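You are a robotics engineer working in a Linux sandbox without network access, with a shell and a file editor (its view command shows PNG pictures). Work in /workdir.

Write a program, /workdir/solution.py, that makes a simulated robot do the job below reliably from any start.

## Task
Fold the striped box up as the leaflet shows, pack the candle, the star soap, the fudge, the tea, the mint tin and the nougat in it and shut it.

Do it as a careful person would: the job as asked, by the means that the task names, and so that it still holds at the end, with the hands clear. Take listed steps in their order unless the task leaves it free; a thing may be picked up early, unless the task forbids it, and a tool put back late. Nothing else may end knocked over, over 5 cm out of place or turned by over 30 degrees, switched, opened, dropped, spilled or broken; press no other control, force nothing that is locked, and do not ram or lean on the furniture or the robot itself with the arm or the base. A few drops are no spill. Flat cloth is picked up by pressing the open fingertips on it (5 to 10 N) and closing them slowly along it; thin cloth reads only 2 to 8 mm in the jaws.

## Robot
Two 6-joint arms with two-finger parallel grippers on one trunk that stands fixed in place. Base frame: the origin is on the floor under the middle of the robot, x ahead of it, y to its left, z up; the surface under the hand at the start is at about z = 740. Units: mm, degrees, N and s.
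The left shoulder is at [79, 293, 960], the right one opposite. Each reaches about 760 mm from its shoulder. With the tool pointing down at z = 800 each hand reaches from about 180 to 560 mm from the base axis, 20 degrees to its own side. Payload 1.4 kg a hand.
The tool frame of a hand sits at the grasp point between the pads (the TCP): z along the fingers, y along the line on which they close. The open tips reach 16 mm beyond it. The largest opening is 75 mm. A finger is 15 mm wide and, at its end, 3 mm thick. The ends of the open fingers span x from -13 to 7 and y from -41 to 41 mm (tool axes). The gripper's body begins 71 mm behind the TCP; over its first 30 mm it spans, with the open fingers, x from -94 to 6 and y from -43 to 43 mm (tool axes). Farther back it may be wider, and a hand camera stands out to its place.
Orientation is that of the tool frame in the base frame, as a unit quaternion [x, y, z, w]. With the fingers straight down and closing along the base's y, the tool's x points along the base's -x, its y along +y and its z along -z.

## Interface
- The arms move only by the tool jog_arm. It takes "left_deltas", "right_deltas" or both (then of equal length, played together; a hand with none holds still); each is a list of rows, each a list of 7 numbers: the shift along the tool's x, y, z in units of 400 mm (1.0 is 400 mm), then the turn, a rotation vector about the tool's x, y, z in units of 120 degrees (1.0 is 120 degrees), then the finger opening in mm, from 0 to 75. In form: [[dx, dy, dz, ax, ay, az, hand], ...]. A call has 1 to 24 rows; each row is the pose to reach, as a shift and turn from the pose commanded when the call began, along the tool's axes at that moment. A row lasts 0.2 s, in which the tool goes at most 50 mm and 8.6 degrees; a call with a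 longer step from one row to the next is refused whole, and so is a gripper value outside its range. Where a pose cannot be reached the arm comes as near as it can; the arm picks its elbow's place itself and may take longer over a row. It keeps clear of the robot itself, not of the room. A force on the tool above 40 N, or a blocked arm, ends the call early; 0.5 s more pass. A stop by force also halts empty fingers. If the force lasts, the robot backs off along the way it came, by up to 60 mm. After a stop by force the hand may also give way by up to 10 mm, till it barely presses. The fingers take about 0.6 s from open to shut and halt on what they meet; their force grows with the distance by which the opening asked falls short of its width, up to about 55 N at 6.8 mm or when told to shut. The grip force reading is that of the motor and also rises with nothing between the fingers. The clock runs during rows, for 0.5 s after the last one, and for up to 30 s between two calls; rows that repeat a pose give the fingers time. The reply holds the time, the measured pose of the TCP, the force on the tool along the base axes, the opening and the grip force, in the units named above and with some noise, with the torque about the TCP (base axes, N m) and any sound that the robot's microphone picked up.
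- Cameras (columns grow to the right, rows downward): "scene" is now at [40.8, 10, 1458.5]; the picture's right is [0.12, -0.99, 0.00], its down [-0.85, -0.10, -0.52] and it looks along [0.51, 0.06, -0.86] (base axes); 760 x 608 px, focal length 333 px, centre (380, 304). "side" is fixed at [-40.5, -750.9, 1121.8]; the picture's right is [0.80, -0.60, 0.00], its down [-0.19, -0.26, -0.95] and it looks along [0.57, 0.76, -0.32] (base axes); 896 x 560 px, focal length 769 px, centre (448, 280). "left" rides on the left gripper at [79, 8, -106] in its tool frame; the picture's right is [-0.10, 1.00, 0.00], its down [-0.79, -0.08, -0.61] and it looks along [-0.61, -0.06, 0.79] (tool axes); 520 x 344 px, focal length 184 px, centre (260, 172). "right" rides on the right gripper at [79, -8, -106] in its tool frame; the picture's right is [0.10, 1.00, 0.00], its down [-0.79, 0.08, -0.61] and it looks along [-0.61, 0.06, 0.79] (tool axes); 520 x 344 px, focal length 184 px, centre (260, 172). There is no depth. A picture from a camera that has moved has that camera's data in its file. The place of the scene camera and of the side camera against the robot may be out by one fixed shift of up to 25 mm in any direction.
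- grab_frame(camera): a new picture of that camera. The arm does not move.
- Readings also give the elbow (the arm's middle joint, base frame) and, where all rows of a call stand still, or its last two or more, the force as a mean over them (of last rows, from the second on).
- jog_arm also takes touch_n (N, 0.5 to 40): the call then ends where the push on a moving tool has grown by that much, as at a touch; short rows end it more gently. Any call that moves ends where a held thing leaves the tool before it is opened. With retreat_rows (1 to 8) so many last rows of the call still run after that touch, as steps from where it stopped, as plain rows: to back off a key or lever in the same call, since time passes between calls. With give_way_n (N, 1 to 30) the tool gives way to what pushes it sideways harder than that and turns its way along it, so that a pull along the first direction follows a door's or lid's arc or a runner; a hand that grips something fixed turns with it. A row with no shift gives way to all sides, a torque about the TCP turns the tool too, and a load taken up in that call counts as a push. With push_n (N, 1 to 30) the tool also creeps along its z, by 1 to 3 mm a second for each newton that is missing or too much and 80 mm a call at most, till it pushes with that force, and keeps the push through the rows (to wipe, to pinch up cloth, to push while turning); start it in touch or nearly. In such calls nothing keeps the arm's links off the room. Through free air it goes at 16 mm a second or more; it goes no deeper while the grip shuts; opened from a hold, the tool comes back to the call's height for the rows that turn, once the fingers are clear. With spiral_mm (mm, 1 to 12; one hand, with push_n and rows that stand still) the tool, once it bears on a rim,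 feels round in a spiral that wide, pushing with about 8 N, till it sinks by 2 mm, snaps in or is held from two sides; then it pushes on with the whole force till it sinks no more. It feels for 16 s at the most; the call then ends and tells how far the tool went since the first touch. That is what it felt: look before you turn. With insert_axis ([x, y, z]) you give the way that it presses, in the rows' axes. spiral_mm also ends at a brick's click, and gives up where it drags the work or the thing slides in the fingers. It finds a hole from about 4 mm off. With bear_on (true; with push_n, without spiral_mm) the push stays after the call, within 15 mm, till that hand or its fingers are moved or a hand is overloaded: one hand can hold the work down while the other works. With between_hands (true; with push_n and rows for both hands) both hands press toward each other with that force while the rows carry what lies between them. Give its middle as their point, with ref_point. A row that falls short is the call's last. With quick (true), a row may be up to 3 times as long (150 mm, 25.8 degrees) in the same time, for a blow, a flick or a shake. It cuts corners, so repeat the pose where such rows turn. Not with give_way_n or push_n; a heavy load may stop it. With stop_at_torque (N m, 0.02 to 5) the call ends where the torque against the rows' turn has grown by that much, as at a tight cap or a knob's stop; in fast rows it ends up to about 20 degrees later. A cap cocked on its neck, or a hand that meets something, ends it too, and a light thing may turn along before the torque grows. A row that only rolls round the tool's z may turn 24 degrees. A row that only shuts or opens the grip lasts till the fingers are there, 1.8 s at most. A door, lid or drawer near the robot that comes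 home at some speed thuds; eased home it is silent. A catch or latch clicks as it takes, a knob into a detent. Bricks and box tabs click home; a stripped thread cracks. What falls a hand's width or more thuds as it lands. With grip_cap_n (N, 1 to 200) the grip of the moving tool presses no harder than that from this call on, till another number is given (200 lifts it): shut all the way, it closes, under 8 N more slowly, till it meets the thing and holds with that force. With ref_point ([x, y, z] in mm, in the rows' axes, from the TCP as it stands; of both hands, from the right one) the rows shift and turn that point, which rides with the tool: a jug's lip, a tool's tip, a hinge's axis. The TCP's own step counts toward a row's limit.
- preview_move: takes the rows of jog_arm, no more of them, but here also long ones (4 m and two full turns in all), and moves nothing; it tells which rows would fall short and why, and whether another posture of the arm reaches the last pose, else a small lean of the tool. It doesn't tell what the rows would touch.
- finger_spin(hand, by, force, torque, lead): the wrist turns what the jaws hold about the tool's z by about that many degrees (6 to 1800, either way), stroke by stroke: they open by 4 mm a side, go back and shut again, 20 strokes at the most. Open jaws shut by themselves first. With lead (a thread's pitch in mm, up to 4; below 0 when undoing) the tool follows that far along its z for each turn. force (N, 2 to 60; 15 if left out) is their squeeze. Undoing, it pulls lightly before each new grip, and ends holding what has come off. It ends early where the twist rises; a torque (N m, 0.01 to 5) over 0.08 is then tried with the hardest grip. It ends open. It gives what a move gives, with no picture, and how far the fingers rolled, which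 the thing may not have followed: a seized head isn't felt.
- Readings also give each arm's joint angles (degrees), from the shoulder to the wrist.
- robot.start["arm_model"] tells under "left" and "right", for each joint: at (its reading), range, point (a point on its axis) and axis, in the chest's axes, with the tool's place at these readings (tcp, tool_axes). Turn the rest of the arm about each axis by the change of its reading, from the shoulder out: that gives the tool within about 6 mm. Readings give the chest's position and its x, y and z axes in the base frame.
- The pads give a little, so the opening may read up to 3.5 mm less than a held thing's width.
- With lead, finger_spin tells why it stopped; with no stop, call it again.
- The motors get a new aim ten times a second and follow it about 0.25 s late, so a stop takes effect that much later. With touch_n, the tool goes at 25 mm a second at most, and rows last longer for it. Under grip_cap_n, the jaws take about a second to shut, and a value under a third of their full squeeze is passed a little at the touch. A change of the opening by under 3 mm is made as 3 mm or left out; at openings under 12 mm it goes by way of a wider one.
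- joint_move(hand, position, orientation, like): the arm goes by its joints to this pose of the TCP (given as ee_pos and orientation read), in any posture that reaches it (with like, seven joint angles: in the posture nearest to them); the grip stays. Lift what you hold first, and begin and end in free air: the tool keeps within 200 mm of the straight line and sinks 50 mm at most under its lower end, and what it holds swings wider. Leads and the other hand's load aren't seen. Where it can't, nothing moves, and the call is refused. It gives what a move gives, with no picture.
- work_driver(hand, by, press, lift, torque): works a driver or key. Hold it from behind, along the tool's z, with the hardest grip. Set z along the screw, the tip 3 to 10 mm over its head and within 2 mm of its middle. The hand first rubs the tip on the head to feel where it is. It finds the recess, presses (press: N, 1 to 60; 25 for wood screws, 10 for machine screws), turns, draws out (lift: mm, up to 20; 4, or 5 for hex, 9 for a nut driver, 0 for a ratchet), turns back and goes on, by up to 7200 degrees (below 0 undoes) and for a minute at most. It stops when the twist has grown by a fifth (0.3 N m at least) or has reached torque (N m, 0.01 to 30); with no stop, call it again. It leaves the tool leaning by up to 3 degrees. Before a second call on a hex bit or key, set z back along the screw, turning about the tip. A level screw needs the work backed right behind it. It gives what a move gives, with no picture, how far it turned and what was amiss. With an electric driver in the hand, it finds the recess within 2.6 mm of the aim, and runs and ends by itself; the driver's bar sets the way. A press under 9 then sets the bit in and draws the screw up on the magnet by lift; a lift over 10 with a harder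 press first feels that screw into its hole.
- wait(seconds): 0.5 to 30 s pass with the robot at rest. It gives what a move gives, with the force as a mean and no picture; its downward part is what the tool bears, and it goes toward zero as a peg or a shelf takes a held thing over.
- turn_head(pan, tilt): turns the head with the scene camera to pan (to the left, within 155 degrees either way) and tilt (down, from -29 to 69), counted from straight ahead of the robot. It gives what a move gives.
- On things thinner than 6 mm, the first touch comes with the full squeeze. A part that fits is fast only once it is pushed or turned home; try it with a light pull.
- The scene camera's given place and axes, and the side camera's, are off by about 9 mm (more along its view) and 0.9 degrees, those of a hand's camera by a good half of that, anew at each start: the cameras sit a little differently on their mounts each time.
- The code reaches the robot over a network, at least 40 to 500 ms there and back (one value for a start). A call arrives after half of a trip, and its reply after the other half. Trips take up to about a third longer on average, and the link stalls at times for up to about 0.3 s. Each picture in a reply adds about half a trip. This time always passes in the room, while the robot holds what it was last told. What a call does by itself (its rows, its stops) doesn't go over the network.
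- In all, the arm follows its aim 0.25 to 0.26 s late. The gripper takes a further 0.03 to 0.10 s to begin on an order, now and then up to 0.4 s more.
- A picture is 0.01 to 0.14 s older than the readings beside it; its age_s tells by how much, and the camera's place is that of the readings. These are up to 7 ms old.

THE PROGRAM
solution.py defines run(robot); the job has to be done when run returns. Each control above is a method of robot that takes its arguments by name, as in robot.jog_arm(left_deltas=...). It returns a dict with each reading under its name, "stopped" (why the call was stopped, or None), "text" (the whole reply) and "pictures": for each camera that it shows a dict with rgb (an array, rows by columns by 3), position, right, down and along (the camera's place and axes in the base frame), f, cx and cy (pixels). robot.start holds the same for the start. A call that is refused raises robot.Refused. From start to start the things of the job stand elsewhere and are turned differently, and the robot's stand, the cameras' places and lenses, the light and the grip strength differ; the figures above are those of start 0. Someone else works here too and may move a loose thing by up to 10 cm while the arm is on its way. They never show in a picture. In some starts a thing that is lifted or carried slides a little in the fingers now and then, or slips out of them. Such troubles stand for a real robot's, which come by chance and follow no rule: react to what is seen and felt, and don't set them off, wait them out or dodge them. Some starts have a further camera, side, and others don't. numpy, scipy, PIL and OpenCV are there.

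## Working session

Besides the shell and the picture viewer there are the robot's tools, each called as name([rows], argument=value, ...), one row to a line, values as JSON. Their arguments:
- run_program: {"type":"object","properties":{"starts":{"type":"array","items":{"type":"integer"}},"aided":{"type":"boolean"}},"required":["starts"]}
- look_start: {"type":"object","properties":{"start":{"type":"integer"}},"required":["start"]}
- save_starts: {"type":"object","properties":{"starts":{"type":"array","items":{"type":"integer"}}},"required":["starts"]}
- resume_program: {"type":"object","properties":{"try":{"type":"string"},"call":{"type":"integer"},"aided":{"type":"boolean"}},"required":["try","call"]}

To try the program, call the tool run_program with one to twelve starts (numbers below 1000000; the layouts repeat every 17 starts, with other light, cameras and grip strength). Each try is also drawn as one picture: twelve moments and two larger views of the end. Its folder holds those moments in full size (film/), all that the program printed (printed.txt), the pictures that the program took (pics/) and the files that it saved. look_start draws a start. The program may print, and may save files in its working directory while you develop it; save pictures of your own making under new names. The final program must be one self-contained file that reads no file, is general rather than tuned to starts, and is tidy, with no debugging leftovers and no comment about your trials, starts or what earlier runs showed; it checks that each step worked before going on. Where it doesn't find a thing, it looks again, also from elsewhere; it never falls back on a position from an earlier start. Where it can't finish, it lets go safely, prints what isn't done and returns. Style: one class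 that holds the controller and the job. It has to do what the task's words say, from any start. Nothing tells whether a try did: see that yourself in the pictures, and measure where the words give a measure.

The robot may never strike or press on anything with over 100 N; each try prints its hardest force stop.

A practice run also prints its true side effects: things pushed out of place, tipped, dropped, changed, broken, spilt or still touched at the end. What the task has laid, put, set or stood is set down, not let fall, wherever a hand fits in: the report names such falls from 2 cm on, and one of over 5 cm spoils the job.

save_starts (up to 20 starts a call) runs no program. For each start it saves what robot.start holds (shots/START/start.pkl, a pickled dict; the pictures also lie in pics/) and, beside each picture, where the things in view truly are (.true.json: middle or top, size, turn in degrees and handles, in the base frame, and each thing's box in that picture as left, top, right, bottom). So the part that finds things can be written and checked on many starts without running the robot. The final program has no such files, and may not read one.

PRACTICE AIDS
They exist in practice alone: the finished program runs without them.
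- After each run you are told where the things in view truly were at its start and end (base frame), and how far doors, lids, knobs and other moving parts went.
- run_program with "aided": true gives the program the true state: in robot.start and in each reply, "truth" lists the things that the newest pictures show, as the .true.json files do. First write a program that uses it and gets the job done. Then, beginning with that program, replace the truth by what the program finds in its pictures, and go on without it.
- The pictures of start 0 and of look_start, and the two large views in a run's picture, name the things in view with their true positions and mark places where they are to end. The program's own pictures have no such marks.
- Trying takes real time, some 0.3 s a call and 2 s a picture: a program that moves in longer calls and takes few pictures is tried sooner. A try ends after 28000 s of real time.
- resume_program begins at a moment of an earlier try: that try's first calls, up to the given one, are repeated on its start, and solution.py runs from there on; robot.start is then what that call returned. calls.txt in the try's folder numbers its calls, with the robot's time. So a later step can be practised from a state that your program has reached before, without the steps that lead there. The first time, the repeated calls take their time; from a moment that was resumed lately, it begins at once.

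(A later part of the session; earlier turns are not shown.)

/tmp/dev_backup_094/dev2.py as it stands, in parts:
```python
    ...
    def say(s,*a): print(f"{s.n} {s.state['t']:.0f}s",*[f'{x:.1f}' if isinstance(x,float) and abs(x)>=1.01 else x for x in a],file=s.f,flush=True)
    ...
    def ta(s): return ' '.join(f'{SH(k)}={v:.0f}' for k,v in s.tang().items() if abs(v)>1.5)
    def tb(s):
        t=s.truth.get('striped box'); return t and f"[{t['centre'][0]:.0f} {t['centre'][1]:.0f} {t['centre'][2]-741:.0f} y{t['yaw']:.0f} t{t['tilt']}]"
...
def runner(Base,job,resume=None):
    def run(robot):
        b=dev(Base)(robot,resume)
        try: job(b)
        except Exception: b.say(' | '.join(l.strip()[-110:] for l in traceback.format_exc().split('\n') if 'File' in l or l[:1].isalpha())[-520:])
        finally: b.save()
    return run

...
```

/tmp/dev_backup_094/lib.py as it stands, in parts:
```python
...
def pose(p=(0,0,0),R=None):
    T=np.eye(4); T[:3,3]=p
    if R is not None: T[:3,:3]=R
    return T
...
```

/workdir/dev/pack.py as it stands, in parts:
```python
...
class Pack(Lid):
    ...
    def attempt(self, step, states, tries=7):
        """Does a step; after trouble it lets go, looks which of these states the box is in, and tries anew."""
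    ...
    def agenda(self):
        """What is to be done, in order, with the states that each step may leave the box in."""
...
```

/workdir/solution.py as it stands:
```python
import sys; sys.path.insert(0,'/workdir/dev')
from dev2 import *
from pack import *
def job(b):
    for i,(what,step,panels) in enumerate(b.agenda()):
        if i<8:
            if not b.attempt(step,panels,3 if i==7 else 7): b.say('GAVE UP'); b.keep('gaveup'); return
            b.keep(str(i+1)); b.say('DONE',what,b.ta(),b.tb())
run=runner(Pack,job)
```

run_program(starts=[133,115,128,136], aided=true)

```text
start 133: the program ran to its end; ended at 754 s after 394 calls; force stops 0; side effects: none; picture: runs/097_start133/film.png
truly, at the start (base frame, mm): striped box middle [359.0, -146.0, 741.0], turned 141.0 degrees; candle middle [316.0, 202.0, 760.0], turned 43.0 degrees; striped box inside top [358.0, -147.0, 742.0], turned 141.0 degrees; star soap middle [369.0, 248.0, 758.0], turned 30.0 degrees; fudge middle [367.0, 140.0, 760.0], turned 126.0 degrees; tea middle [421.0, 185.0, 760.0], turned 45.0 degrees; mint tin middle [418.0, 79.0, 760.0], turned 27.0 degrees; nougat middle [472.0, 123.0, 759.0], turned 133.0 degrees; striped box right side middle [267.0, -73.0, 741.0], turned to 0.0 degrees (shut 90.0, open 0.0); striped box right front ear middle [328.0, 2.0, 741.0], turned to -0.0 degrees (shut 90.0, open 0.0); striped box front wall middle [418.0, -72.0, 741.0], turned to 0.0 degrees (shut 90.0, open 0.0); striped box wall top middle [436.0, -50.0, 741.0], turned to -0.1 degrees (shut 90.0, open 0.0); striped box right back ear middle [208.0, -147.0, 741.0], turned to 0.0 degrees (shut 90.0, open 0.0); striped box inner wall middle [454.0, -28.0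, 741.0], turned to -0.0 degrees (shut 90.0, open 0.0); treats board middle [394.0, 162.0, 746.0], turned 39.0 degrees; striped box back wall middle [299.0, -221.0, 741.0], turned to 0.0 degrees (shut 90.0, open 0.0)
truly, at the end (base frame, mm): striped box middle [380.0, -181.0, 741.0], turned -177.0 degrees; candle middle [316.0, 202.0, 759.0], turned 43.0 degrees; striped box inside top [380.0, -182.0, 742.0], turned -177.0 degrees; star soap middle [369.0, 248.0, 758.0], turned 30.0 degrees; fudge middle [367.0, 140.0, 758.0], turned 126.0 degrees; tea middle [421.0, 185.0, 759.0], turned 45.0 degrees; mint tin middle [417.0, 79.0, 758.0], turned 27.0 degrees; nougat middle [471.0, 123.0, 758.0], turned 133.0 degrees; striped box left back ear middle [477.0, -270.0, 767.0], turned to -1.5 degrees (shut 90.0, open 0.0); striped box left side middle [471.0, -176.0, 767.0], turned to 89.5 degrees (shut 90.0, open 0.0); striped box back wall middle [386.0, -276.0, 741.0], turned to -0.1 degrees (shut 90.0, open 0.0); striped box wall top middle [376.0, -113.0, 793.0], turned to 91.7 degrees (shut 90.0, open 0.0); striped box right back ear middle [294.0, -281.0, 767.0], turned to -0.7 degrees (shut 90.0, open 0.0); striped box inner wall middle [376.0, -116.0, 767.0], turned to 87.5 degrees (shut 90.0, open 0.0); striped box left front ear middle [438.0, -110.0, 767.0], turned to 89.6 degrees (shut 90.0, open 0.0); striped box front wall middle [376.0, -111.0, 767.0], turned to 89.5 degrees (shut 90.0, open 0.0)
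truly, parts that move: striped box right side turns from 90 (shut) to 0 (open) degrees: 0 at the start, 0 to 145.8 on the way, 89.5 at the end; striped box right front ear turns from 90 (shut) to 0 (open) degrees: -0 at the start, -10.5 to 152.8 on the way, 89.6 at the end; striped box front wall turns from 90 (shut) to 0 (open) degrees: 0 at the start, -1.6 to 90.5 on the way, 89.5 at the end; striped box wall top turns from 90 (shut) to 0 (open) degrees: -0.1 at the start, -0.9 to 93.1 on the way, 91.7 at the end; striped box right back ear turns from 90 (shut) to 0 (open) degrees: 0 at the start, -10.8 to 0.4 on the way, -0.7 at the end; striped box inner wall turns from 90 (shut) to 0 (open) degrees: -0 at the start, -0.1 to 126.5 on the way, 87.5 at the end; striped box back wall turns from 90 (shut) to 0 (open) degrees: 0 at the start, -0.8 to 0.3 on the way, -0.1 at the end; striped box left side turns from 90 (shut) to 0 (open) degrees: -0 at the start, -0 to 148 on the way, 89.5 at the end

start 115: the program ran to its end; ended at 959 s after 422 calls; force stops 1, the hardest at 40 N; side effects: none; picture: runs/097_start115/film.png
truly, at the start (base frame, mm): striped box middle [333.0, -111.0, 741.0], turned 169.0 degrees; candle middle [284.0, 350.0, 759.0], turned -17.0 degrees; striped box inside top [333.0, -112.0, 742.0], turned 169.0 degrees; star soap middle [351.0, 327.0, 758.0], turned -30.0 degrees; fudge middle [256.0, 275.0, 758.0], turned 66.0 degrees; tea middle [321.0, 250.0, 759.0], turned -15.0 degrees; mint tin middle [227.0, 200.0, 758.0], turned -33.0 degrees; nougat middle [292.0, 175.0, 758.0], turned 73.0 degrees; striped box right front ear middle [238.0, 7.0, 741.0], turned to -0.0 degrees (shut 90.0, open 0.0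); striped box front wall middle [352.0, -17.0, 741.0], turned to -0.0 degrees (shut 90.0, open 0.0); striped box wall top middle [358.0, 11.0, 741.0], turned to -0.0 degrees (shut 90.0, open 0.0); striped box inner wall middle [363.0, 38.0, 741.0], turned to -0.0 degrees (shut 90.0, open 0.0); treats board middle [288.0, 263.0, 744.0], turned -21.0 degrees; striped box right side middle [218.0, -88.0, 741.0], turned to -0.0 degrees (shut 90.0, open 0.0); striped box left front ear middle [467.0, -40.0, 741.0], turned to -0.0 degrees (shut 90.0, open 0.0); striped box right back ear middle [200.0, -181.0, 741.0], turned to 0.0 degrees (shut 90.0, open 0.0)
truly, at the end (base frame, mm): striped box middle [352.0, -88.0, 741.0], turned 147.0 degrees; candle middle [284.0, 350.0, 759.0], turned -17.0 degrees; striped box inside top [351.0, -89.0, 742.0], turned 147.0 degrees; star soap middle [351.0, 327.0, 758.0], turned -30.0 degrees; fudge middle [256.0, 275.0, 758.0], turned 66.0 degrees; tea middle [321.0, 250.0, 759.0], turned -15.0 degrees; mint tin middle [227.0, 200.0, 758.0], turned -33.0 degrees; nougat middle [292.0, 175.0, 758.0], turned 73.0 degrees; striped box left back ear middle [376.0, -218.0, 767.0], turned to -0.8 degrees (shut 90.0, open 0.0); striped box left side middle [428.0, -138.0, 767.0], turned to 90.0 degrees (shut 90.0, open 0.0); striped box back wall middle [299.0, -168.0, 741.0], turned to 0.0 degrees (shut 90.0, open 0.0); striped box wall top middle [389.0, -32.0, 793.0], turned to 95.6 degrees (shut 90.0, open 0.0); striped box right back ear middle [221.0, -115.0, 767.0], turned to -7.4 degrees (shut 90.0, open 0.0); striped box inner wall middle [388.0, -34.0, 767.0], turned to 83.5 degrees (shut 90.0, open 0.0); striped box right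 side middle [276.0, -38.0, 767.0], turned to 90.4 degrees (shut 90.0, open 0.0); striped box left front ear middle [441.0, -66.0, 767.0], turned to 89.6 degrees (shut 90.0, open 0.0)
truly, parts that move: striped box right front ear turns from 90 (shut) to 0 (open) degrees: -0 at the start, -20.9 to 152 on the way, 89.6 at the end; striped box front wall turns from 90 (shut) to 0 (open) degrees: -0 at the start, -0.2 to 90.6 on the way, 89.5 at the end; striped box wall top turns from 90 (shut) to 0 (open) degrees: -0 at the start, -1.2 to 97.1 on the way, 95.6 at the end; striped box inner wall turns from 90 (shut) to 0 (open) degrees: -0 at the start, -0.9 to 142.1 on the way, 83.5 at the end; striped box right side turns from 90 (shut) to 0 (open) degrees: -0 at the start, -0 to 149.9 on the way, 90.4 at the end; striped box left front ear turns from 90 (shut) to 0 (open) degrees: -0 at the start, -8.3 to 152.5 on the way, 89.6 at the end; striped box right back ear turns from 90 (shut) to 0 (open) degrees: 0 at the start, -21.3 to 0.2 on the way, -7.4 at the end; striped box lid flap turns from 90 (shut) to 0 (open) degrees: 0 at the start, 0 to 0.1 on the way, 0.1 at the end

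start 128: the program ran to its end; ended at 745 s after 393 calls; force stops 0; side effects: none; picture: runs/097_start128/film.png
truly, at the start (base frame, mm): striped box middle [375.0, -199.0, 741.0], turned 161.0 degrees; candle middle [336.0, 97.0, 759.0], turned 101.0 degrees; striped box inside top [374.0, -200.0, 742.0], turned 161.0 degrees; star soap middle [325.0, 167.0, 758.0], turned 88.0 degrees; fudge middle [415.0, 107.0, 758.0], turned -176.0 degrees; tea middle [407.0, 176.0, 759.0], turned 103.0 degrees; mint tin middle [494.0, 116.0, 758.0], turned 85.0 degrees; nougat middle [486.0, 186.0, 758.0], turned -169.0 degrees; striped box right front ear middle [295.0, -71.0, 741.0], turned to -0.0 degrees (shut 90.0, open 0.0); striped box front wall middle [405.0, -109.0, 741.0], turned to -0.0 degrees (shut 90.0, open 0.0); striped box right side middle [264.0, -162.0, 741.0], turned to -0.0 degrees (shut 90.0, open 0.0); striped box wall top middle [415.0, -82.0, 741.0], turned to -0.0 degrees (shut 90.0, open 0.0); striped box inner wall middle [423.0, -55.0, 741.0], turned to 0.0 degrees (shut 90.0, open 0.0); striped box right back ear middle [234.0, -252.0, 741.0], turned to 0.0 degrees (shut 90.0, open 0.0); treats board middle [411.0, 141.0, 744.0], turned 97.0 degrees; striped box back wall middle [344.0, -290.0, 741.0], turned to -0.0 degrees (shut 90.0, open 0.0)
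truly, at the end (base frame, mm): striped box middle [385.0, -186.0, 741.0], turned -177.0 degrees; candle middle [336.0, 97.0, 759.0], turned 101.0 degrees; striped box inside top [385.0, -187.0, 742.0], turned -177.0 degrees; star soap middle [325.0, 167.0, 758.0], turned 88.0 degrees; fudge middle [415.0, 107.0, 758.0], turned -176.0 degrees; tea middle [407.0, 176.0, 759.0], turned 103.0 degrees; mint tin middle [494.0, 116.0, 758.0], turned 85.0 degrees; nougat middle [486.0, 186.0, 758.0], turned -169.0 degrees; striped box left back ear middle [481.0, -275.0, 767.0], turned to -0.5 degrees (shut 90.0, open 0.0); striped box left side middle [476.0, -180.0, 767.0], turned to 89.3 degrees (shut 90.0, open 0.0); striped box back wall middle [390.0, -281.0, 741.0], turned to -0.2 degrees (shut 90.0, open 0.0); striped box wall top middle [381.0, -118.0, 793.0], turned to 89.7 degrees (shut 90.0, open 0.0); striped box right back ear middle [299.0, -286.0, 767.0], turned to -0.7 degrees (shut 90.0, open 0.0); striped box inner wall middle [381.0, -121.0, 767.0], turned to 89.5 degrees (shut 90.0, open 0.0); striped box left front ear middle [443.0, -115.0, 767.0], turned to 89.6 degrees (shut 90.0, open 0.0); striped box front wall middle [381.0, -116.0, 767.0], turned to 89.5 degrees (shut 90.0, open 0.0)
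truly, parts that move: striped box right front ear turns from 90 (shut) to 0 (open) degrees: -0 at the start, -9.3 to 152.5 on the way, 89.6 at the end; striped box front wall turns from 90 (shut) to 0 (open) degrees: -0 at the start, -1.7 to 90.6 on the way, 89.5 at the end; striped box right side turns from 90 (shut) to 0 (open) degrees: -0 at the start, -0 to 145.3 on the way, 89.3 at the end; striped box wall top turns from 90 (shut) to 0 (open) degrees: -0 at the start, -0.2 to 91.2 on the way, 89.7 at the end; striped box inner wall turns from 90 (shut) to 0 (open) degrees: 0 at the start, -0.1 to 127 on the way, 89.5 at the end; striped box right back ear turns from 90 (shut) to 0 (open) degrees: 0 at the start, -9.6 to 0.2 on the way, -0.7 at the end; striped box back wall turns from 90 (shut) to 0 (open) degrees: -0 at the start, -0.9 to 0.3 on the way, -0.2 at the end; striped box left front ear turns from 90 (shut) to 0 (open) degrees: -0 at the start, -10.6 to 152.4 on the way, 89.6 at the end

start 136: the program ran to its end; ended at 815 s after 416 calls; force stops 0; side effects: none; picture: runs/097_start136/film.png
truly, at the start (base frame, mm): striped box middle [513.0, -133.0, 741.0], turned 169.0 degrees; candle middle [398.0, 155.0, 760.0], turned 40.0 degrees; striped box inside top [513.0, -134.0, 742.0], turned 169.0 degrees; star soap middle [454.0, 198.0, 758.0], turned 27.0 degrees; fudge middle [445.0, 90.0, 760.0], turned 123.0 degrees; tea middle [502.0, 131.0, 760.0], turned 42.0 degrees; mint tin middle [491.0, 26.0, 760.0], turned 24.0 degrees; nougat middle [548.0, 66.0, 760.0], turned 130.0 degrees; striped box right side middle [398.0, -111.0, 741.0], turned to 0.0 degrees (shut 90.0, open 0.0); striped box right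 front ear middle [417.0, -16.0, 741.0], turned to -0.0 degrees (shut 90.0, open 0.0); striped box right back ear middle [381.0, -204.0, 741.0], turned to 0.0 degrees (shut 90.0, open 0.0); treats board middle [473.0, 111.0, 746.0], turned 36.0 degrees; striped box front wall middle [532.0, -39.0, 741.0], turned to -0.0 degrees (shut 90.0, open 0.0); striped box wall top middle [537.0, -11.0, 741.0], turned to -0.0 degrees (shut 90.0, open 0.0); striped box back wall middle [495.0, -227.0, 741.0], turned to 0.0 degrees (shut 90.0, open 0.0); striped box right lid wing middle [371.0, -301.0, 741.0], turned to 0.0 degrees (shut 90.0, open 0.0)
truly, at the end (base frame, mm): striped box middle [396.0, -209.0, 741.0], turned 162.0 degrees; candle middle [395.0, 157.0, 759.0], turned 37.0 degrees; striped box inside top [396.0, -210.0, 742.0], turned 162.0 degrees; star soap middle [452.0, 197.0, 758.0], turned 24.0 degrees; fudge middle [439.0, 91.0, 758.0], turned 121.0 degrees; tea middle [497.0, 129.0, 759.0], turned 40.0 degrees; mint tin middle [483.0, 25.0, 758.0], turned 22.0 degrees; nougat middle [541.0, 63.0, 758.0], turned 128.0 degrees; striped box left back ear middle [453.0, -328.0, 767.0], turned to -0.5 degrees (shut 90.0, open 0.0); striped box left side middle [483.0, -237.0, 767.0], turned to 89.9 degrees (shut 90.0, open 0.0); striped box wall top middle [417.0, -145.0, 793.0], turned to 97.0 degrees (shut 90.0, open 0.0); striped box back wall middle [366.0, -300.0, 741.0], turned to -0.0 degrees (shut 90.0, open 0.0); striped box right back ear middle [280.0, -271.0, 767.0], turned to -0.6 degrees (shut 90.0, open 0.0); striped box inner wall middle [416.0, -147.0, 767.0], turned to 83.2 degrees (shut 90.0, open 0.0); striped box right side middle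 [310.0, -181.0, 767.0], turned to 89.9 degrees (shut 90.0, open 0.0); striped box front wall middle [418.0, -143.0, 767.0], turned to 89.5 degrees (shut 90.0, open 0.0)
truly, parts that move: striped box right side turns from 90 (shut) to 0 (open) degrees: 0 at the start, 0 to 146.3 on the way, 89.9 at the end; striped box right front ear turns from 90 (shut) to 0 (open) degrees: -0 at the start, -11.5 to 152.4 on the way, 89.6 at the end; striped box right back ear turns from 90 (shut) to 0 (open) degrees: 0 at the start, -11.8 to 0.3 on the way, -0.6 at the end; striped box front wall turns from 90 (shut) to 0 (open) degrees: -0 at the start, -1.5 to 90.5 on the way, 89.5 at the end; striped box wall top turns from 90 (shut) to 0 (open) degrees: -0 at the start, -0.7 to 97.7 on the way, 97 at the end; striped box back wall turns from 90 (shut) to 0 (open) degrees: 0 at the start, -1.5 to 0.3 on the way, -0 at the end; striped box right lid wing turns from 90 (shut) to 0 (open) degrees: 0 at the start, 0 to 0.2 on the way, 0.2 at the end; striped box lid flap turns from 90 (shut) to 0 (open) degrees: -0 at the start, -0 to 0.1 on the way, 0.1 at the end
```

```bash
cd /workdir; cp /tmp/solution_095.py solution.py; for s in 133 115 128 136; do echo == $s; sed -n '/DONE raise the front wall/,$p' runs/097_start$s/log.txt | cut -c1-210 | head -70; done
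```

```text
== 133
350 686s DONE raise the front wall ns=82 nfe=85 front=34 inner=40 fs=84 ffe=84 [380 -181 0 y-178 t0]
353 691s   see right 0.92 93 [ 1.8 -1.8  0.7] 0.2
360 703s follow 0 tip [  51.1 -119.7   58.1] e [-0.7 -0.4  1. ] F [ 2. -4.  0.] w 0.0 40.2 ns=82 nfe=85 front=37 inner=47 fs=84 ffe=84 [379 -181 0 y-178 t0]
361 704s follow 1 tip [  52.1 -106.9   63.9] e [ 0.3 -0.7 -0.5] F [ 2. -4.  0.] w 0.0 40.0 ns=82 nfe=85 front=48 top=2 inner=51 fs=84 ffe=84 [379 -181 0 y-178 t0]
362 705s follow 2 tip [  51.4 -102.2   65.6] e [ 1.  -0.7  0.5] F [ 2. -5.  1.] w 19.8 0.0 ns=82 nfe=85 front=60 top=3 inner=54 fs=84 ffe=85 [379 -181 0 y-178 t0]
363 706s follow 3 tip [ 50.5 -94.7  64.8] e [1.3 1.6 0.5] F [ 2. -4.  1.] w 40.0 0.0 ns=81 nfe=86 front=72 top=4 inner=60 fs=84 ffe=87 [379 -181 0 y-178 t0]
364 707s follow 4 tip [ 50.7 -86.1  64.5] e [1.2 1.7 0.2] F [ 1. -4.  1.] w 45.8 0.1 ns=81 nfe=88 front=81 top=4 inner=63 fs=84 ffe=88 [379 -181 0 y-178 t0]
365 708s follow 5 tip [ 51.5 -78.1  63.9] e [1.4 2.1 0.1] F [ 3. -4.  1.] w 45.8 0.0 ns=81 nfe=89 front=88 top=5 inner=65 fs=84 ffe=89 [379 -181 0 y-178 t0]
366 709s follow 6 tip [ 51.6 -75.6  59.6] e [ 0.9  2.3 -0.6] F [ 2. -5.  4.] w 45.8 0.0 ns=81 nfe=90 front=89 top=7 inner=77 fs=84 ffe=89 [379 -181 0 y-178 t0]
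367 710s follow 7 tip [ 51.7 -74.4  56.7] e [0.3 2.3 0.3] F [ 3. -5.  4.] w 45.8 0.0 ns=82 nfe=90 front=90 top=9 inner=87 fs=84 ffe=90 [379 -181 0 y-178 t0]
368 711s follow 8 tip [ 51.4 -73.1  54.2] e [-0.6  1.6  1.9] F [ 3. -3.  6.] w 41.9 0.0 ns=83 nfe=91 front=90 top=10 inner=97 fs=84 ffe=91 [379 -181 0 y-178 t0]
369 713s follow 9 tip [ 50.8 -71.6  50.8] e [-1.2  0.9  4.1] F [ 1. -3. 10.] w 35.8 0.0 ns=84 nfe=91 front=90 top=12 inner=103 fs=84 ffe=91 [379 -181 0 y-178 t0]
370 714s follow 10 tip [ 49.2 -65.7  45. ] e [-2.8  5.7  3.7] F [ 1.  1. 10.] w 31.0 0.3 ns=84 nfe=91 front=90 top=15 inner=109 fs=84 ffe=91 [379 -181 0 y-178 t0]
371 715s follow 11 tip [ 48.4 -62.4  39.4] e [-3.6  8.1  3.2] F [1. 0. 7.] w 25.3 2.2 ns=85 nfe=90 front=90 top=17 inner=113 fs=84 ffe=90 [379 -181 0 y-178 t0]
372 716s follow 12 tip [ 48.8 -65.1  36.3] e [-3.2  5.   4.3] F [ 0.  0. 12.] w 18.9 5.0 ns=86 nfe=90 front=90 top=27 inner=116 fs=84 ffe=90 [379 -181 0 y-178 t0]
373 717s follow 13 tip [ 49.  -67.9  30. ] e [-3.   3.2  0.9] F [2. 0. 7.] w 14.7 3.8 ns=87 nfe=90 front=90 top=42 inner=119 fs=84 ffe=90 [379 -181 0 y-178 t0]
374 719s squeezed tip [ 48.9 -66.8  29.8] e [-0.1  1.1 -0.2] F [-0.  1.  0.] w 7.0 6.8 ns=88 nfe=90 front=90 top=49 inner=126 fs=84 ffe=90 [379 -181 0 y-178 t0]
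380 729s    # ['heard: click, click']
380 729s pressing tip [-55.5 -64.9  49.8] e [ 4.1  2.5 -1.6] F [-2. -1. 27.] w 0.0 37.7 ns=89 nfe=90 front=90 top=90 inner=91 fs=89 ffe=90 [380 -181 1 y-177 t1]
381 730s opened tip [ 49.  -66.9  29.9] e [ 0.   1.  -0.1] F [ 1. -3.  0.] w 10.2 0.0 ns=89 nfe=90 front=90 top=92 inner=89 fs=89 ffe=90 [380 -181 1 y-177 t0]
382 732s lock 2 tip [ 48.5 -67.6  30.2] e [-0.4  0.3  0.1] F [ 1. -2.  1.] w 6.4 8.9 ns=89 nfe=90 front=90 top=93 inner=88 fs=89 ffe=90 [380 -181 1 y-177 t0]
383 734s lock 2 tip [ 48.5 -67.7  30.4] e [-0.4  0.2  0.3] F [ 1. -0.  1.] w 5.8 46.3 ns=90 nfe=90 front=90 top=93 inner=88 fs=90 ffe=90 [380 -181 1 y-177 t1]
392 748s   see scene 0.99 156 [-0.7  0.2  0. ] 0.8 nbe -3>-3~15(-1) fbe -4>-3~3(-2)
394 754s   see right 0.98 148 [-0.8  1.9  0.1] -0.4 nbe -3>-1~1(-1) fbe -3>-3~1(-2)
394 754s DONE roll and lock the inner wall ns=90 nfe=90 front=90 top=92 inner=88 fs=90 ffe=90 [380 -181 0 y-177 t0]
== 115
357 826s DONE raise the front wall nfe=85 front=32 inner=41 ns=86 ffe=86 nbe=-8 fs=83 [339 -91 0 y176 t0]
357 826s route [ 331.4 -142.2] 177.7 [ 311.4 -132.2] 147.7 n 792 slack 25.0 toll 1.0 4
361 848s pinched tip [89.7  3.6 36. ] e [-1.4  0.1  0.2] F [0. 0. 0.] w 1.3 33.1 nfe=85 front=31 inner=41 ns=89 ffe=86 nbe=-8 fs=83 [342 -91 0 y176 t0]
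366 855s   see right 0.87 50 [ 0.8 -8.6  0.8] 1.0
368 860s   see right 0.78 51 [-0.2  3.8  0.4] -0.8
375 874s follow 0 tip [  52.5 -120.9   55. ] e [ 0.7 -1.6 -2.1] F [-3. -1. -1.] w 0.0 43.6 nfe=85 front=31 inner=47 ns=88 ffe=86 nbe=-8 fs=83 [353 -88 0 y147 t0]
376 876s follow 1 tip [  51.  -106.2   63.8] e [-0.8  0.  -0.6] F [-0. -1. -2.] w 0.0 44.2 nfe=85 front=42 inner=52 ns=88 ffe=86 nbe=-8 fs=83 [353 -88 0 y147 t0]
377 877s follow 2 tip [  50.3 -100.9   65.6] e [-0.1  0.6  0.4] F [ 0. -0. -1.] w 19.8 0.1 nfe=86 front=53 top=3 inner=59 ns=87 ffe=86 nbe=-8 fs=83 [353 -88 0 y147 t0]
378 879s follow 3 tip [ 49.9 -95.2  63.8] e [ 0.7  1.2 -0.5] F [-2. -1. -1.] w 39.8 0.0 nfe=86 front=62 top=5 inner=68 ns=86 ffe=86 nbe=-8 fs=83 [353 -88 0 y147 t0]
379 880s follow 4 tip [ 50.2 -86.9  63.7] e [ 0.7  1.  -0.7] F [-1. -2.  1.] w 46.2 0.1 nfe=87 front=70 top=6 inner=73 ns=86 ffe=86 nbe=-8 fs=83 [353 -88 0 y147 t0]
380 882s follow 5 tip [ 50.9 -80.   63.5] e [ 0.8  0.1 -0.3] F [-4. -1.  1.] w 46.2 0.1 nfe=88 front=76 top=6 inner=78 ns=86 ffe=87 nbe=-8 fs=83 [353 -88 0 y147 t0]
381 883s follow 6 tip [ 51.8 -77.2  60.8] e [1.1 0.8 0.5] F [ 4. -1.  3.] w 46.2 0.0 nfe=88 front=78 top=7 inner=84 ns=86 ffe=88 nbe=-8 fs=83 [353 -88 0 y147 t0]
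382 884s follow 7 tip [ 52.3 -77.   56.4] e [ 1.  -0.2  0.1] F [ 5. -3.  5.] w 46.2 0.1 nfe=88 front=78 top=10 inner=96 ns=86 ffe=88 nbe=-8 fs=83 [353 -88 0 y147 t0]
383 886s follow 8 tip [ 52.8 -74.2  52.5] e [0.8 0.4 0.2] F [ 4. -1.  5.] w 42.2 0.1 nfe=89 front=80 top=10 inner=108 ns=89 ffe=89 nbe=-8 fs=83 [353 -88 0 y147 t0]
384 887s follow 9 tip [ 53.  -72.1  49.9] e [1.  0.5 3.2] F [ 1.  1. 12.] w 36.3 0.0 nfe=89 front=82 top=10 inner=112 ns=90 ffe=89 nbe=-8 fs=83 [353 -88 0 y147 t0]
385 888s follow 10 tip [ 52.8 -69.3  47.4] e [0.8 2.2 6.2] F [ 6. -0. 20.] w 31.4 0.1 nfe=90 front=83 top=9 inner=115 ns=90 ffe=90 nbe=-8 fs=83 [353 -88 0 y147 t0]
386 889s follow 11 tip [ 51.6 -66.7  36.2] e [-0.4  3.7  0.1] F [0. 1. 3.] w 25.4 0.5 nfe=90 front=90 top=10 inner=142 ns=90 ffe=90 nbe=-8 fs=83 [353 -88 0 y147 t0]
387 891s follow 12 tip [ 50.4 -63.9  32.1] e [-1.6  6.2  0.1] F [2. 3. 5.] w 18.9 1.1 nfe=90 front=91 top=14 inner=142 ns=90 ffe=90 nbe=-8 fs=83 [353 -88 0 y147 t0]
388 892s follow 13 tip [ 50.1 -64.2  30.3] e [-1.9  6.8  1.1] F [3. 3. 6.] w 14.2 1.9 nfe=90 front=91 top=20 inner=140 ns=90 ffe=90 nbe=-8 fs=83 [353 -88 0 y147 t0]
389 894s squeezed tip [ 49.6 -62.5  30.5] e [-0.5  1.7  0.2] F [ 3. -0.  1.] w 11.4 6.4 nfe=90 front=90 top=30 inner=135 ns=90 ffe=90 nbe=-8 fs=83 [353 -88 0 y147 t0]
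395 907s pressing tip [-55.7 -56.9  47.1] e [ 3.8  8.1 -4.2] F [-0.  0. 28.] w 0.0 44.1 nfe=90 front=90 top=55 inner=124 ns=91 ffe=90 nbe=-8 fs=90 [352 -89 3 y147 t3]
396 908s opened tip [ 49.8 -62.8  29.5] e [-0.3  1.4 -0.8] F [0. 0. 0.] w 9.9 2.2 nfe=90 front=89 top=78 inner=94 ns=90 ffe=90 nbe=-8 fs=90 [352 -89 3 y147 t2]
397 911s lock 0 tip [ 49.8 -62.7  29.5] e [-0.3  1.6 -0.7] F [ 3. -0.  0.] w 9.6 4.4 nfe=90 front=89 top=78 inner=94 ns=90 ffe=90 nbe=-8 fs=90 [352 -89 2 y147 t2]
398 913s lock 0 tip [ 50.  -62.7  29.5] e [-0.1  1.6 -0.7] F [-2.  0.  2.] w 6.4 31.2 nfe=90 front=90 top=74 inner=104 ns=90 ffe=90 nbe=-8 fs=90 [352 -89 1 y147 t1]
399 915s pressing tip [-55.2 -54.4  44.5] e [ 4.3 10.6 -6.8] F [ 1.  2. 27.] w 0.0 43.6 nfe=90 front=90 top=74 inner=104 ns=90 ffe=90 nbe=-8 fs=90 [352 -89 1 y147 t1]
400 916s opened tip [ 50.1 -63.2  29.4] e [ 0.   1.1 -0.8] F [ 1. -0.  1.] w 14.4 0.1 nfe=90 front=90 top=74 inner=104 ns=90 ffe=90 nbe=-8 fs=90 [352 -89 1 y147 t1]
401 919s lock 0 tip [ 49.8 -63.7  29.6] e [-0.2  0.5 -0.6] F [ 1. -0.  0.] w 6.7 11.4 nfe=90 front=90 top=74 inner=104 ns=90 ffe=90 nbe=-8 fs=90 [352 -89 1 y147 t1]
402 921s lock 0 tip [ 49.7 -64.1  29.6] e [-0.4  0.2 -0.7] F [ 4. -0.  1.] w 6.1 48.9 nfe=90 front=90 top=74 inner=104 ns=90 ffe=90 nbe=-8 fs=90 [352 -89 1 y147 t1]
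408 930s pressing tip [-58.8 -60.5  48.1] e [ 0.7  8.1 -3.3] F [-2.  0. 28.] w 0.0 43.6 nfe=90 front=90 top=75 inner=105 ns=90 ffe=90 nbe=-8 fs=90 [352 -88 2 y147 t2]
409 931s    # ['heard: click, click']
409 931s opened tip [ 50.4 -64.7  29.4] e [ 0.4 -0.4 -0.9] F [ 3. -1.  0.] w 9.8 0.0 nfe=90 front=90 top=97 inner=84 ns=90 ffe=90 nbe=-8 fs=90 [352 -88 2 y147 t2]
410 934s lock 2 tip [ 50.7 -63.8  29.4] e [ 0.6  0.4 -0.9] F [-1.  0.  2.] w 6.4 8.3 nfe=90 front=90 top=97 inner=84 ns=90 ffe=90 nbe=-8 fs=90 [352 -88 2 y147 t2]
411 936s lock 2 tip [ 50.9 -63.5  29.6] e [ 0.8  0.7 -0.7] F [-3.  1.  1.] w 6.1 32.5 nfe=90 front=90 top=97 inner=83 ns=90 ffe=90 nbe=-8 fs=90 [352 -88 2 y147 t2]
420 951s   see scene 0.93 163 [ 1.2  3.1 -0. ] 0.3 nbe -6>-6~15(-7) fbe -4>-1~3(-1)
422 958s   see right 0.97 153 [-1.8 -1.4  0.1] -0.6 nbe -6>-8~1(-7) fbe -1>-2~1(-1)
422 958s DONE roll and lock the inner wall nfe=90 front=90 top=96 inner=84 ns=90 ffe=90 nbe=-7 fs=90 [352 -88 0 y147 t0]
== 128
343 672s DONE raise the front wall nfe=84 front=33 ns=82 inner=38 ffe=84 fs=83 [385 -186 0 y-177 t0]
346 676s   see right 0.96 101 [1.6 0.8 0.2] 0.4
353 687s follow 0 tip [  51.8 -119.5   56.6] e [ 0.  -0.2 -0.5] F [ 2. -3. -0.] w 0.0 46.1 nfe=84 front=38 ns=82 top=3 inner=46 ffe=84 fs=83 [385 -186 0 y-177 t0]
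354 688s follow 1 tip [  52.1 -107.    64.2] e [ 0.4 -0.8 -0.2] F [ 2. -5.  1.] w 0.0 45.8 nfe=84 front=50 ns=82 top=3 inner=49 ffe=84 fs=83 [385 -186 0 y-177 t0]
355 690s follow 2 tip [  51.2 -101.4   66. ] e [0.8 0.1 0.9] F [ 2. -4.  0.] w 19.9 0.0 nfe=84 front=63 ns=82 top=4 inner=52 ffe=85 fs=83 [385 -186 0 y-177 t0]
356 691s follow 3 tip [ 50.2 -95.3  65. ] e [1.  1.  0.7] F [ 2. -4.  2.] w 39.8 0.0 nfe=87 front=74 ns=82 top=5 inner=56 ffe=87 fs=83 [385 -186 0 y-177 t0]
357 692s follow 4 tip [ 50.4 -86.   64.5] e [0.9 1.8 0.1] F [ 3. -4.  1.] w 45.6 0.1 nfe=88 front=84 ns=81 top=5 inner=58 ffe=89 fs=83 [385 -186 0 y-177 t0]
358 693s follow 5 tip [ 51.1 -78.8  63.6] e [ 1.   1.3 -0.2] F [ 3. -5.  1.] w 45.6 0.0 nfe=90 front=90 ns=81 top=6 inner=61 ffe=90 fs=83 [385 -186 0 y-177 t0]
359 694s follow 6 tip [ 51.3 -76.6  59.9] e [ 0.6  1.3 -0.3] F [ 2. -6.  3.] w 45.6 0.1 nfe=91 front=91 ns=81 top=9 inner=74 ffe=91 fs=83 [385 -186 0 y-177 t0]
360 695s follow 7 tip [ 51.1 -76.8  57.8] e [-0.2 -0.   1.4] F [ 3. -5.  8.] w 45.6 0.1 nfe=91 front=91 ns=82 top=9 inner=82 ffe=92 fs=83 [385 -186 0 y-177 t0]
361 696s follow 8 tip [ 50.8 -75.1  55.8] e [-1.2 -0.5  3.5] F [ 1. -3. 10.] w 41.7 0.0 nfe=91 front=91 ns=83 top=10 inner=92 ffe=91 fs=83 [385 -186 0 y-177 t0]
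362 697s follow 9 tip [ 51.4 -72.6  52.7] e [-0.6 -0.1  5.9] F [ 3. -5. 15.] w 35.5 0.1 nfe=91 front=91 ns=83 top=12 inner=98 ffe=91 fs=83 [385 -186 0 y-177 t0]
363 698s follow 10 tip [ 48.4 -64.8  44.9] e [-3.6  6.6  3.7] F [ 1. -3. 12.] w 30.4 0.4 nfe=91 front=90 ns=84 top=16 inner=105 ffe=91 fs=83 [385 -186 0 y-177 t0]
364 699s follow 11 tip [ 48.2 -62.3  38.6] e [-3.8  8.2  2.5] F [ 1. -2. 10.] w 25.0 1.2 nfe=91 front=90 ns=85 top=21 inner=110 ffe=91 fs=83 [385 -186 0 y-177 t0]
365 701s    # ['stopped in row 1 (left hand): the held thing left the tool; the commanded pose is now the measured one']
368 704s    # ['stopped in row 1 (left hand): the held thing left the tool; the commanded pose is now the measured one']
371 707s follow 12 tip [ 49.7 -66.1  27.9] e [-2.3  3.9 -4.1] F [-0. -1.  1.] w 18.7 1.7 nfe=90 front=90 ns=87 top=34 inner=124 ffe=90 fs=83 [386 -186 0 y-177 t0]
372 708s follow 13 tip [ 50.5 -67.2  26.6] e [-1.5  3.9 -2.6] F [-1.  4.  1.] w 14.0 1.3 nfe=90 front=90 ns=88 top=38 inner=127 ffe=90 fs=83 [386 -186 0 y-177 t0]
373 711s squeezed tip [ 51.  -67.2  26.8] e [0.5 0.1 0.2] F [-2.  2. -1.] w 5.9 12.1 nfe=90 front=90 ns=88 top=53 inner=126 ffe=90 fs=83 [386 -186 0 y-177 t0]
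379 721s pressing tip [-54.6 -65.3  49. ] e [ 4.9  1.7 -2.3] F [-2. -0. 28.] w 0.0 46.2 nfe=90 front=90 ns=88 top=58 inner=122 ffe=90 fs=88 [385 -186 1 y-177 t1]
380 722s opened tip [ 51.9 -66.7  26.5] e [ 1.4  0.5 -0.1] F [-2.  3. -1.] w 9.8 0.4 nfe=90 front=89 ns=89 top=76 inner=98 ffe=90 fs=89 [385 -186 0 y-177 t0]
381 724s    # ['heard: click, click']
381 724s lock 2 tip [ 51.7 -68.2  26.6] e [ 1.2 -1.   0. ] F [-1.  0.  0.] w 6.2 9.5 nfe=90 front=90 ns=89 top=91 inner=89 ffe=90 fs=89 [385 -186 1 y-177 t1]
382 726s lock 2 tip [ 51.4 -68.5  26.4] e [ 0.9 -1.3 -0.2] F [-2.  5.  0.] w 5.9 32.9 nfe=90 front=90 ns=89 top=91 inner=89 ffe=90 fs=89 [385 -186 1 y-177 t1]
391 740s   see scene 0.99 154 [ 0.4 -0.8 -0. ] 0.2 nbe -4>-4~15(-1) fbe -3>-1~3(-0)
393 745s   see right 0.99 149 [-0.8  1.7  0.1] -0.4 nbe -4>-1~1(-1) fbe -1>-1~1(-0)
393 745s DONE roll and lock the inner wall nfe=90 front=90 ns=89 top=90 inner=90 ffe=90 fs=89 [385 -186 0 y-177 t0]
== 136
351 701s DONE raise the front wall ns=84 nfe=85 front=31 inner=43 fs=84 ffe=85 [365 -206 0 y172 t0]
351 701s route [ 350.4 -257.3] 173.5 [ 370.4 -257.3] 163.5 n 826 slack 25.0 toll 1.0 3
355 722s pinched tip [92.4  2.6 35.5] e [-0.1 -0.9 -0.2] F [0. 0. 1.] w 1.3 28.9 ns=88 nfe=85 front=31 inner=43 fs=84 ffe=85 [365 -207 0 y171 t0]
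360 728s   see right 0.94 78 [0.  1.2 0.5] 0.6
362 733s   see right 0.93 81 [ 0.6  0.8 -0.5] -0.1
369 745s follow 0 tip [  51.6 -120.9   58.3] e [-0.2 -1.6  1.2] F [ 3. -2.  1.] w 0.0 39.7 ns=85 nfe=85 front=35 inner=48 fs=84 ffe=85 [396 -210 0 y162 t0]
370 746s follow 1 tip [  51.8 -106.3   64.6] e [ 0.  -0.1  0.2] F [ 3. -3.  1.] w 0.0 39.5 ns=85 nfe=85 front=45 top=2 inner=54 fs=84 ffe=85 [396 -210 0 y162 t0]
371 747s follow 2 tip [ 51.2 -99.9  65.3] e [0.8 1.6 0.1] F [ 4. -3.  1.] w 19.9 0.1 ns=84 nfe=85 front=57 top=4 inner=61 fs=84 ffe=85 [396 -210 0 y162 t0]
372 748s follow 3 tip [ 50.3 -94.8  64.2] e [ 1.1  1.5 -0.1] F [ 3. -4.  1.] w 39.9 0.0 ns=84 nfe=86 front=67 top=5 inner=65 fs=84 ffe=86 [396 -210 0 y162 t0]
373 749s follow 4 tip [ 50.7 -87.5  64.2] e [ 1.2  0.4 -0.1] F [ 4. -5.  1.] w 45.8 0.1 ns=84 nfe=87 front=75 top=5 inner=68 fs=84 ffe=87 [396 -210 0 y162 t0]
374 750s follow 5 tip [ 51.5 -78.9  64.2] e [1.4 1.2 0.5] F [-2. -0.  1.] w 45.9 0.0 ns=83 nfe=88 front=83 top=5 inner=69 fs=84 ffe=88 [396 -210 0 y162 t0]
375 751s follow 6 tip [ 51.5 -77.7  59.3] e [ 0.8  0.3 -0.9] F [ 4. -6.  2.] w 45.9 0.1 ns=83 nfe=88 front=83 top=8 inner=81 fs=84 ffe=88 [396 -210 0 y162 t0]
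376 752s follow 7 tip [ 52.3 -76.8  56.2] e [ 1.  -0.  -0.2] F [ 3. -3.  3.] w 45.9 0.2 ns=83 nfe=89 front=83 top=10 inner=90 fs=84 ffe=89 [396 -210 0 y162 t0]
377 753s follow 8 tip [ 51.8 -74.   52.6] e [-0.2  0.6  0.3] F [ 3. -3.  4.] w 41.9 0.0 ns=85 nfe=89 front=87 top=10 inner=101 fs=84 ffe=89 [396 -210 0 y162 t0]
378 754s follow 9 tip [ 51.8 -71.2  46.7] e [-0.2  1.4 -0. ] F [ 4. -3.  4.] w 36.0 0.4 ns=86 nfe=90 front=89 top=11 inner=117 fs=84 ffe=90 [396 -210 0 y162 t0]
379 756s follow 10 tip [ 50.6 -67.4  41.3] e [-1.4  4.1  0.1] F [ 3. -3.  3.] w 31.0 0.6 ns=86 nfe=90 front=90 top=10 inner=125 fs=84 ffe=90 [396 -210 0 y162 t0]
380 757s follow 11 tip [ 50.5 -65.7  39.4] e [-1.5  4.8  3.2] F [-0.  3.  7.] w 25.2 0.8 ns=86 nfe=90 front=90 top=12 inner=126 fs=84 ffe=90 [396 -210 0 y162 t0]
381 758s follow 12 tip [ 50.1 -64.2  34.7] e [-1.9  5.8  2.7] F [ 4. -1.  8.] w 16.9 8.8 ns=87 nfe=90 front=90 top=20 inner=128 fs=84 ffe=90 [396 -210 0 y162 t0]
382 759s follow 13 tip [ 49.7 -66.5  31.6] e [-2.3  4.6  2.5] F [1. 3. 5.] w 14.2 1.5 ns=87 nfe=90 front=90 top=31 inner=128 fs=84 ffe=90 [396 -210 0 y162 t0]
383 762s squeezed tip [ 49.4 -66.9  32.5] e [-0.3 -0.4  0.9] F [-1.  1.  1.] w 7.8 7.3 ns=88 nfe=90 front=90 top=46 inner=127 fs=84 ffe=90 [396 -210 0 y162 t0]
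389 772s pressing tip [-55.4 -64.5  48.6] e [ 4.1  2.8 -2.8] F [-2. -0. 30.] w 0.0 42.1 ns=88 nfe=90 front=90 top=56 inner=124 fs=88 ffe=90 [396 -209 2 y162 t1]
390 773s opened tip [ 50.7 -67.4  31.1] e [ 0.9 -0.9 -0.6] F [ 1. -1. -1.] w 9.8 2.5 ns=89 nfe=90 front=89 top=80 inner=92 fs=89 ffe=90 [395 -208 0 y161 t0]
391 776s lock 0 tip [ 50.5 -67.6  31.2] e [ 0.8 -1.1 -0.5] F [ 1. -1. -0.] w 8.1 35.6 ns=89 nfe=90 front=90 top=76 inner=97 fs=89 ffe=90 [395 -208 0 y161 t0]
392 778s lock 0 tip [ 50.5 -67.6  31.2] e [ 0.7 -1.1 -0.5] F [ 1. -1.  0.] w 7.9 42.2 ns=89 nfe=90 front=90 top=76 inner=98 fs=89 ffe=90 [395 -208 0 y161 t0]
393 778s pressing tip [-53.7 -62.4  44.9] e [ 5.8  4.9 -6.5] F [ 0.  1. 29.] w 0.0 42.0 ns=89 nfe=91 front=90 top=75 inner=99 fs=89 ffe=91 [395 -208 0 y161 t0]
394 780s opened tip [ 50.6 -67.5  31.3] e [ 0.8 -1.  -0.4] F [ 0. -0. -0.] w 13.8 0.0 ns=89 nfe=90 front=89 top=77 inner=97 fs=89 ffe=90 [395 -208 0 y161 t0]
395 782s lock 0 tip [ 50.6 -67.7  31.2] e [ 0.9 -1.2 -0.5] F [-0. -0.  0.] w 7.8 25.3 ns=89 nfe=90 front=90 top=76 inner=99 fs=89 ffe=90 [395 -208 0 y161 t0]
396 784s lock 0 tip [ 50.6 -67.6  31.2] e [ 0.8 -1.1 -0.5] F [ 1. -2.  0.] w 7.2 42.7 ns=89 nfe=90 front=90 top=74 inner=101 fs=89 ffe=90 [395 -208 0 y161 t0]
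402 791s pressing tip [-56.1 -66.9  48.5] e [ 3.4  4.  -2.9] F [ 1.  1. 28.] w 0.0 42.2 ns=89 nfe=90 front=90 top=73 inner=107 fs=89 ffe=90 [396 -209 1 y162 t1]
403 793s    # ['heard: click, click']
403 793s opened tip [ 50.1 -68.1  32.4] e [ 0.4 -1.6  0.7] F [ 2. -2. -0.] w 9.8 0.0 ns=90 nfe=90 front=90 top=97 inner=83 fs=90 ffe=90 [396 -209 0 y162 t0]
404 795s lock 2 tip [ 50.4 -68.1  32.3] e [ 0.6 -1.6  0.6] F [ 2. -2.  1.] w 6.5 9.0 ns=90 nfe=90 front=90 top=98 inner=83 fs=90 ffe=90 [396 -209 1 y162 t1]
405 796s lock 2 tip [ 50.3 -68.3  32.2] e [ 0.6 -1.8  0.6] F [ 2. -2.  1.] w 6.0 30.4 ns=90 nfe=90 front=90 top=98 inner=83 fs=90 ffe=90 [396 -209 1 y162 t1]
414 811s   see scene 0.99 233 [ 1.1 -2.   0.5] 0.3 nbe -3>-3~15(-1) fbe -4>-1~3(-0)
416 815s   see right 0.97 176 [-1.8 -0.1  0.6] -0.7 nbe -3>0~2(-1) fbe -1>-2~1(-0)
416 815s DONE roll and lock the inner wall ns=90 nfe=90 front=90 top=97 inner=83 fs=90 ffe=90 [396 -209 0 y162 t0]
```

```bash
cd /workdir; cat > dev/exp.py <<'EOF_PY'
from dev2 import *
from pack import *
def experiment(state, off=(0,0,0), tries=3, Base=Pack):
    class X(Base):
        def roll_way(s):
            return [pose(np.array(off,float))@T for T in super().roll_way()]
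    def job(b):
        what,step,panels=list(b.agenda())[7]
        ok=b.attempt(step,panels,tries); b.say('RESULT',ok,b.ta(),b.tb())
    return runner(X,job,state)
EOF_PY
cat > solution.py <<'EOF_S'
import sys; sys.path.insert(0,'/workdir/dev')
from exp import *
run=experiment('097_start133:7',(0,-5,0),2)
EOF_S
sed -n 345,353p runs/097_start133/calls.txt
```

```text
345 680.2 s jog_arm
346 682.1 s jog_arm
347 683.2 s jog_arm
348 684.2 s jog_arm
349 685.4 s jog_arm
350 686.4 s jog_arm
351 690.1 s jog_arm
352 691.2 s jog_arm
353 691.3 s grab_frame
```

resume_program(try="097_start133", call=350, aided=true)

```text
start 133: the program ran to its end; ended at 771 s after 54 calls; force stops 0; side effects: none; picture: runs/098_start133/film.png
truly, at the start (base frame, mm): striped box middle [359.0, -146.0, 741.0], turned 141.0 degrees; candle middle [316.0, 202.0, 760.0], turned 43.0 degrees; striped box inside top [358.0, -147.0, 742.0], turned 141.0 degrees; star soap middle [369.0, 248.0, 758.0], turned 30.0 degrees; fudge middle [367.0, 140.0, 760.0], turned 126.0 degrees; tea middle [421.0, 185.0, 760.0], turned 45.0 degrees; mint tin middle [418.0, 79.0, 760.0], turned 27.0 degrees; nougat middle [472.0, 123.0, 759.0], turned 133.0 degrees; striped box right side middle [267.0, -73.0, 741.0], turned to 0.0 degrees (shut 90.0, open 0.0); striped box right front ear middle [328.0, 2.0, 741.0], turned to -0.0 degrees (shut 90.0, open 0.0); striped box front wall middle [418.0, -72.0, 741.0], turned to 0.0 degrees (shut 90.0, open 0.0); striped box wall top middle [436.0, -50.0, 741.0], turned to -0.1 degrees (shut 90.0, open 0.0); striped box right back ear middle [208.0, -147.0, 741.0], turned to 0.0 degrees (shut 90.0, open 0.0); striped box inner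 wall middle [454.0, -28.0, 741.0], turned to -0.0 degrees (shut 90.0, open 0.0); treats board middle [394.0, 162.0, 746.0], turned 39.0 degrees; striped box back wall middle [299.0, -221.0, 741.0], turned to 0.0 degrees (shut 90.0, open 0.0)
truly, at the end (base frame, mm): striped box middle [413.0, -187.0, 741.0], turned 154.0 degrees; candle middle [316.0, 202.0, 759.0], turned 43.0 degrees; striped box inside top [412.0, -188.0, 742.0], turned 154.0 degrees; star soap middle [369.0, 248.0, 758.0], turned 30.0 degrees; fudge middle [367.0, 140.0, 758.0], turned 126.0 degrees; tea middle [421.0, 185.0, 759.0], turned 45.0 degrees; mint tin middle [417.0, 79.0, 758.0], turned 27.0 degrees; nougat middle [471.0, 123.0, 758.0], turned 133.0 degrees; striped box left back ear middle [453.0, -313.0, 767.0], turned to -1.5 degrees (shut 90.0, open 0.0); striped box left side middle [495.0, -227.0, 767.0], turned to 89.3 degrees (shut 90.0, open 0.0); striped box back wall middle [370.0, -273.0, 741.0], turned to 0.0 degrees (shut 90.0, open 0.0); striped box wall top middle [443.0, -126.0, 793.0], turned to 90.3 degrees (shut 90.0, open 0.0); striped box right back ear middle [289.0, -231.0, 767.0], turned to -0.7 degrees (shut 90.0, open 0.0); striped box inner wall middle [442.0, -129.0, 767.0], turned to 88.9 degrees (shut 90.0, open 0.0); striped box left front ear middle [498.0, -154.0, 767.0], turned to 89.6 degrees (shut 90.0, open 0.0); striped box right side middle [331.0, -146.0, 767.0], turned to 89.3 degrees (shut 90.0, open 0.0)
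truly, parts that move: striped box right side turns from 90 (shut) to 0 (open) degrees: 0 at the start, 0 to 145.8 on the way, 89.3 at the end; striped box right front ear turns from 90 (shut) to 0 (open) degrees: -0 at the start, -10.5 to 152.8 on the way, 89.6 at the end; striped box front wall turns from 90 (shut) to 0 (open) degrees: 0 at the start, -1.6 to 90.5 on the way, 89.5 at the end; striped box wall top turns from 90 (shut) to 0 (open) degrees: -0.1 at the start, -0.9 to 91.8 on the way, 90.3 at the end; striped box right back ear turns from 90 (shut) to 0 (open) degrees: 0 at the start, -10.8 to 0.4 on the way, -0.7 at the end; striped box inner wall turns from 90 (shut) to 0 (open) degrees: -0 at the start, -0.1 to 136 on the way, 88.9 at the end; striped box back wall turns from 90 (shut) to 0 (open) degrees: 0 at the start, -2.5 to 0.3 on the way, 0 at the end; striped box left side turns from 90 (shut) to 0 (open) degrees: -0 at the start, -0 to 148 on the way, 89.3 at the end
```

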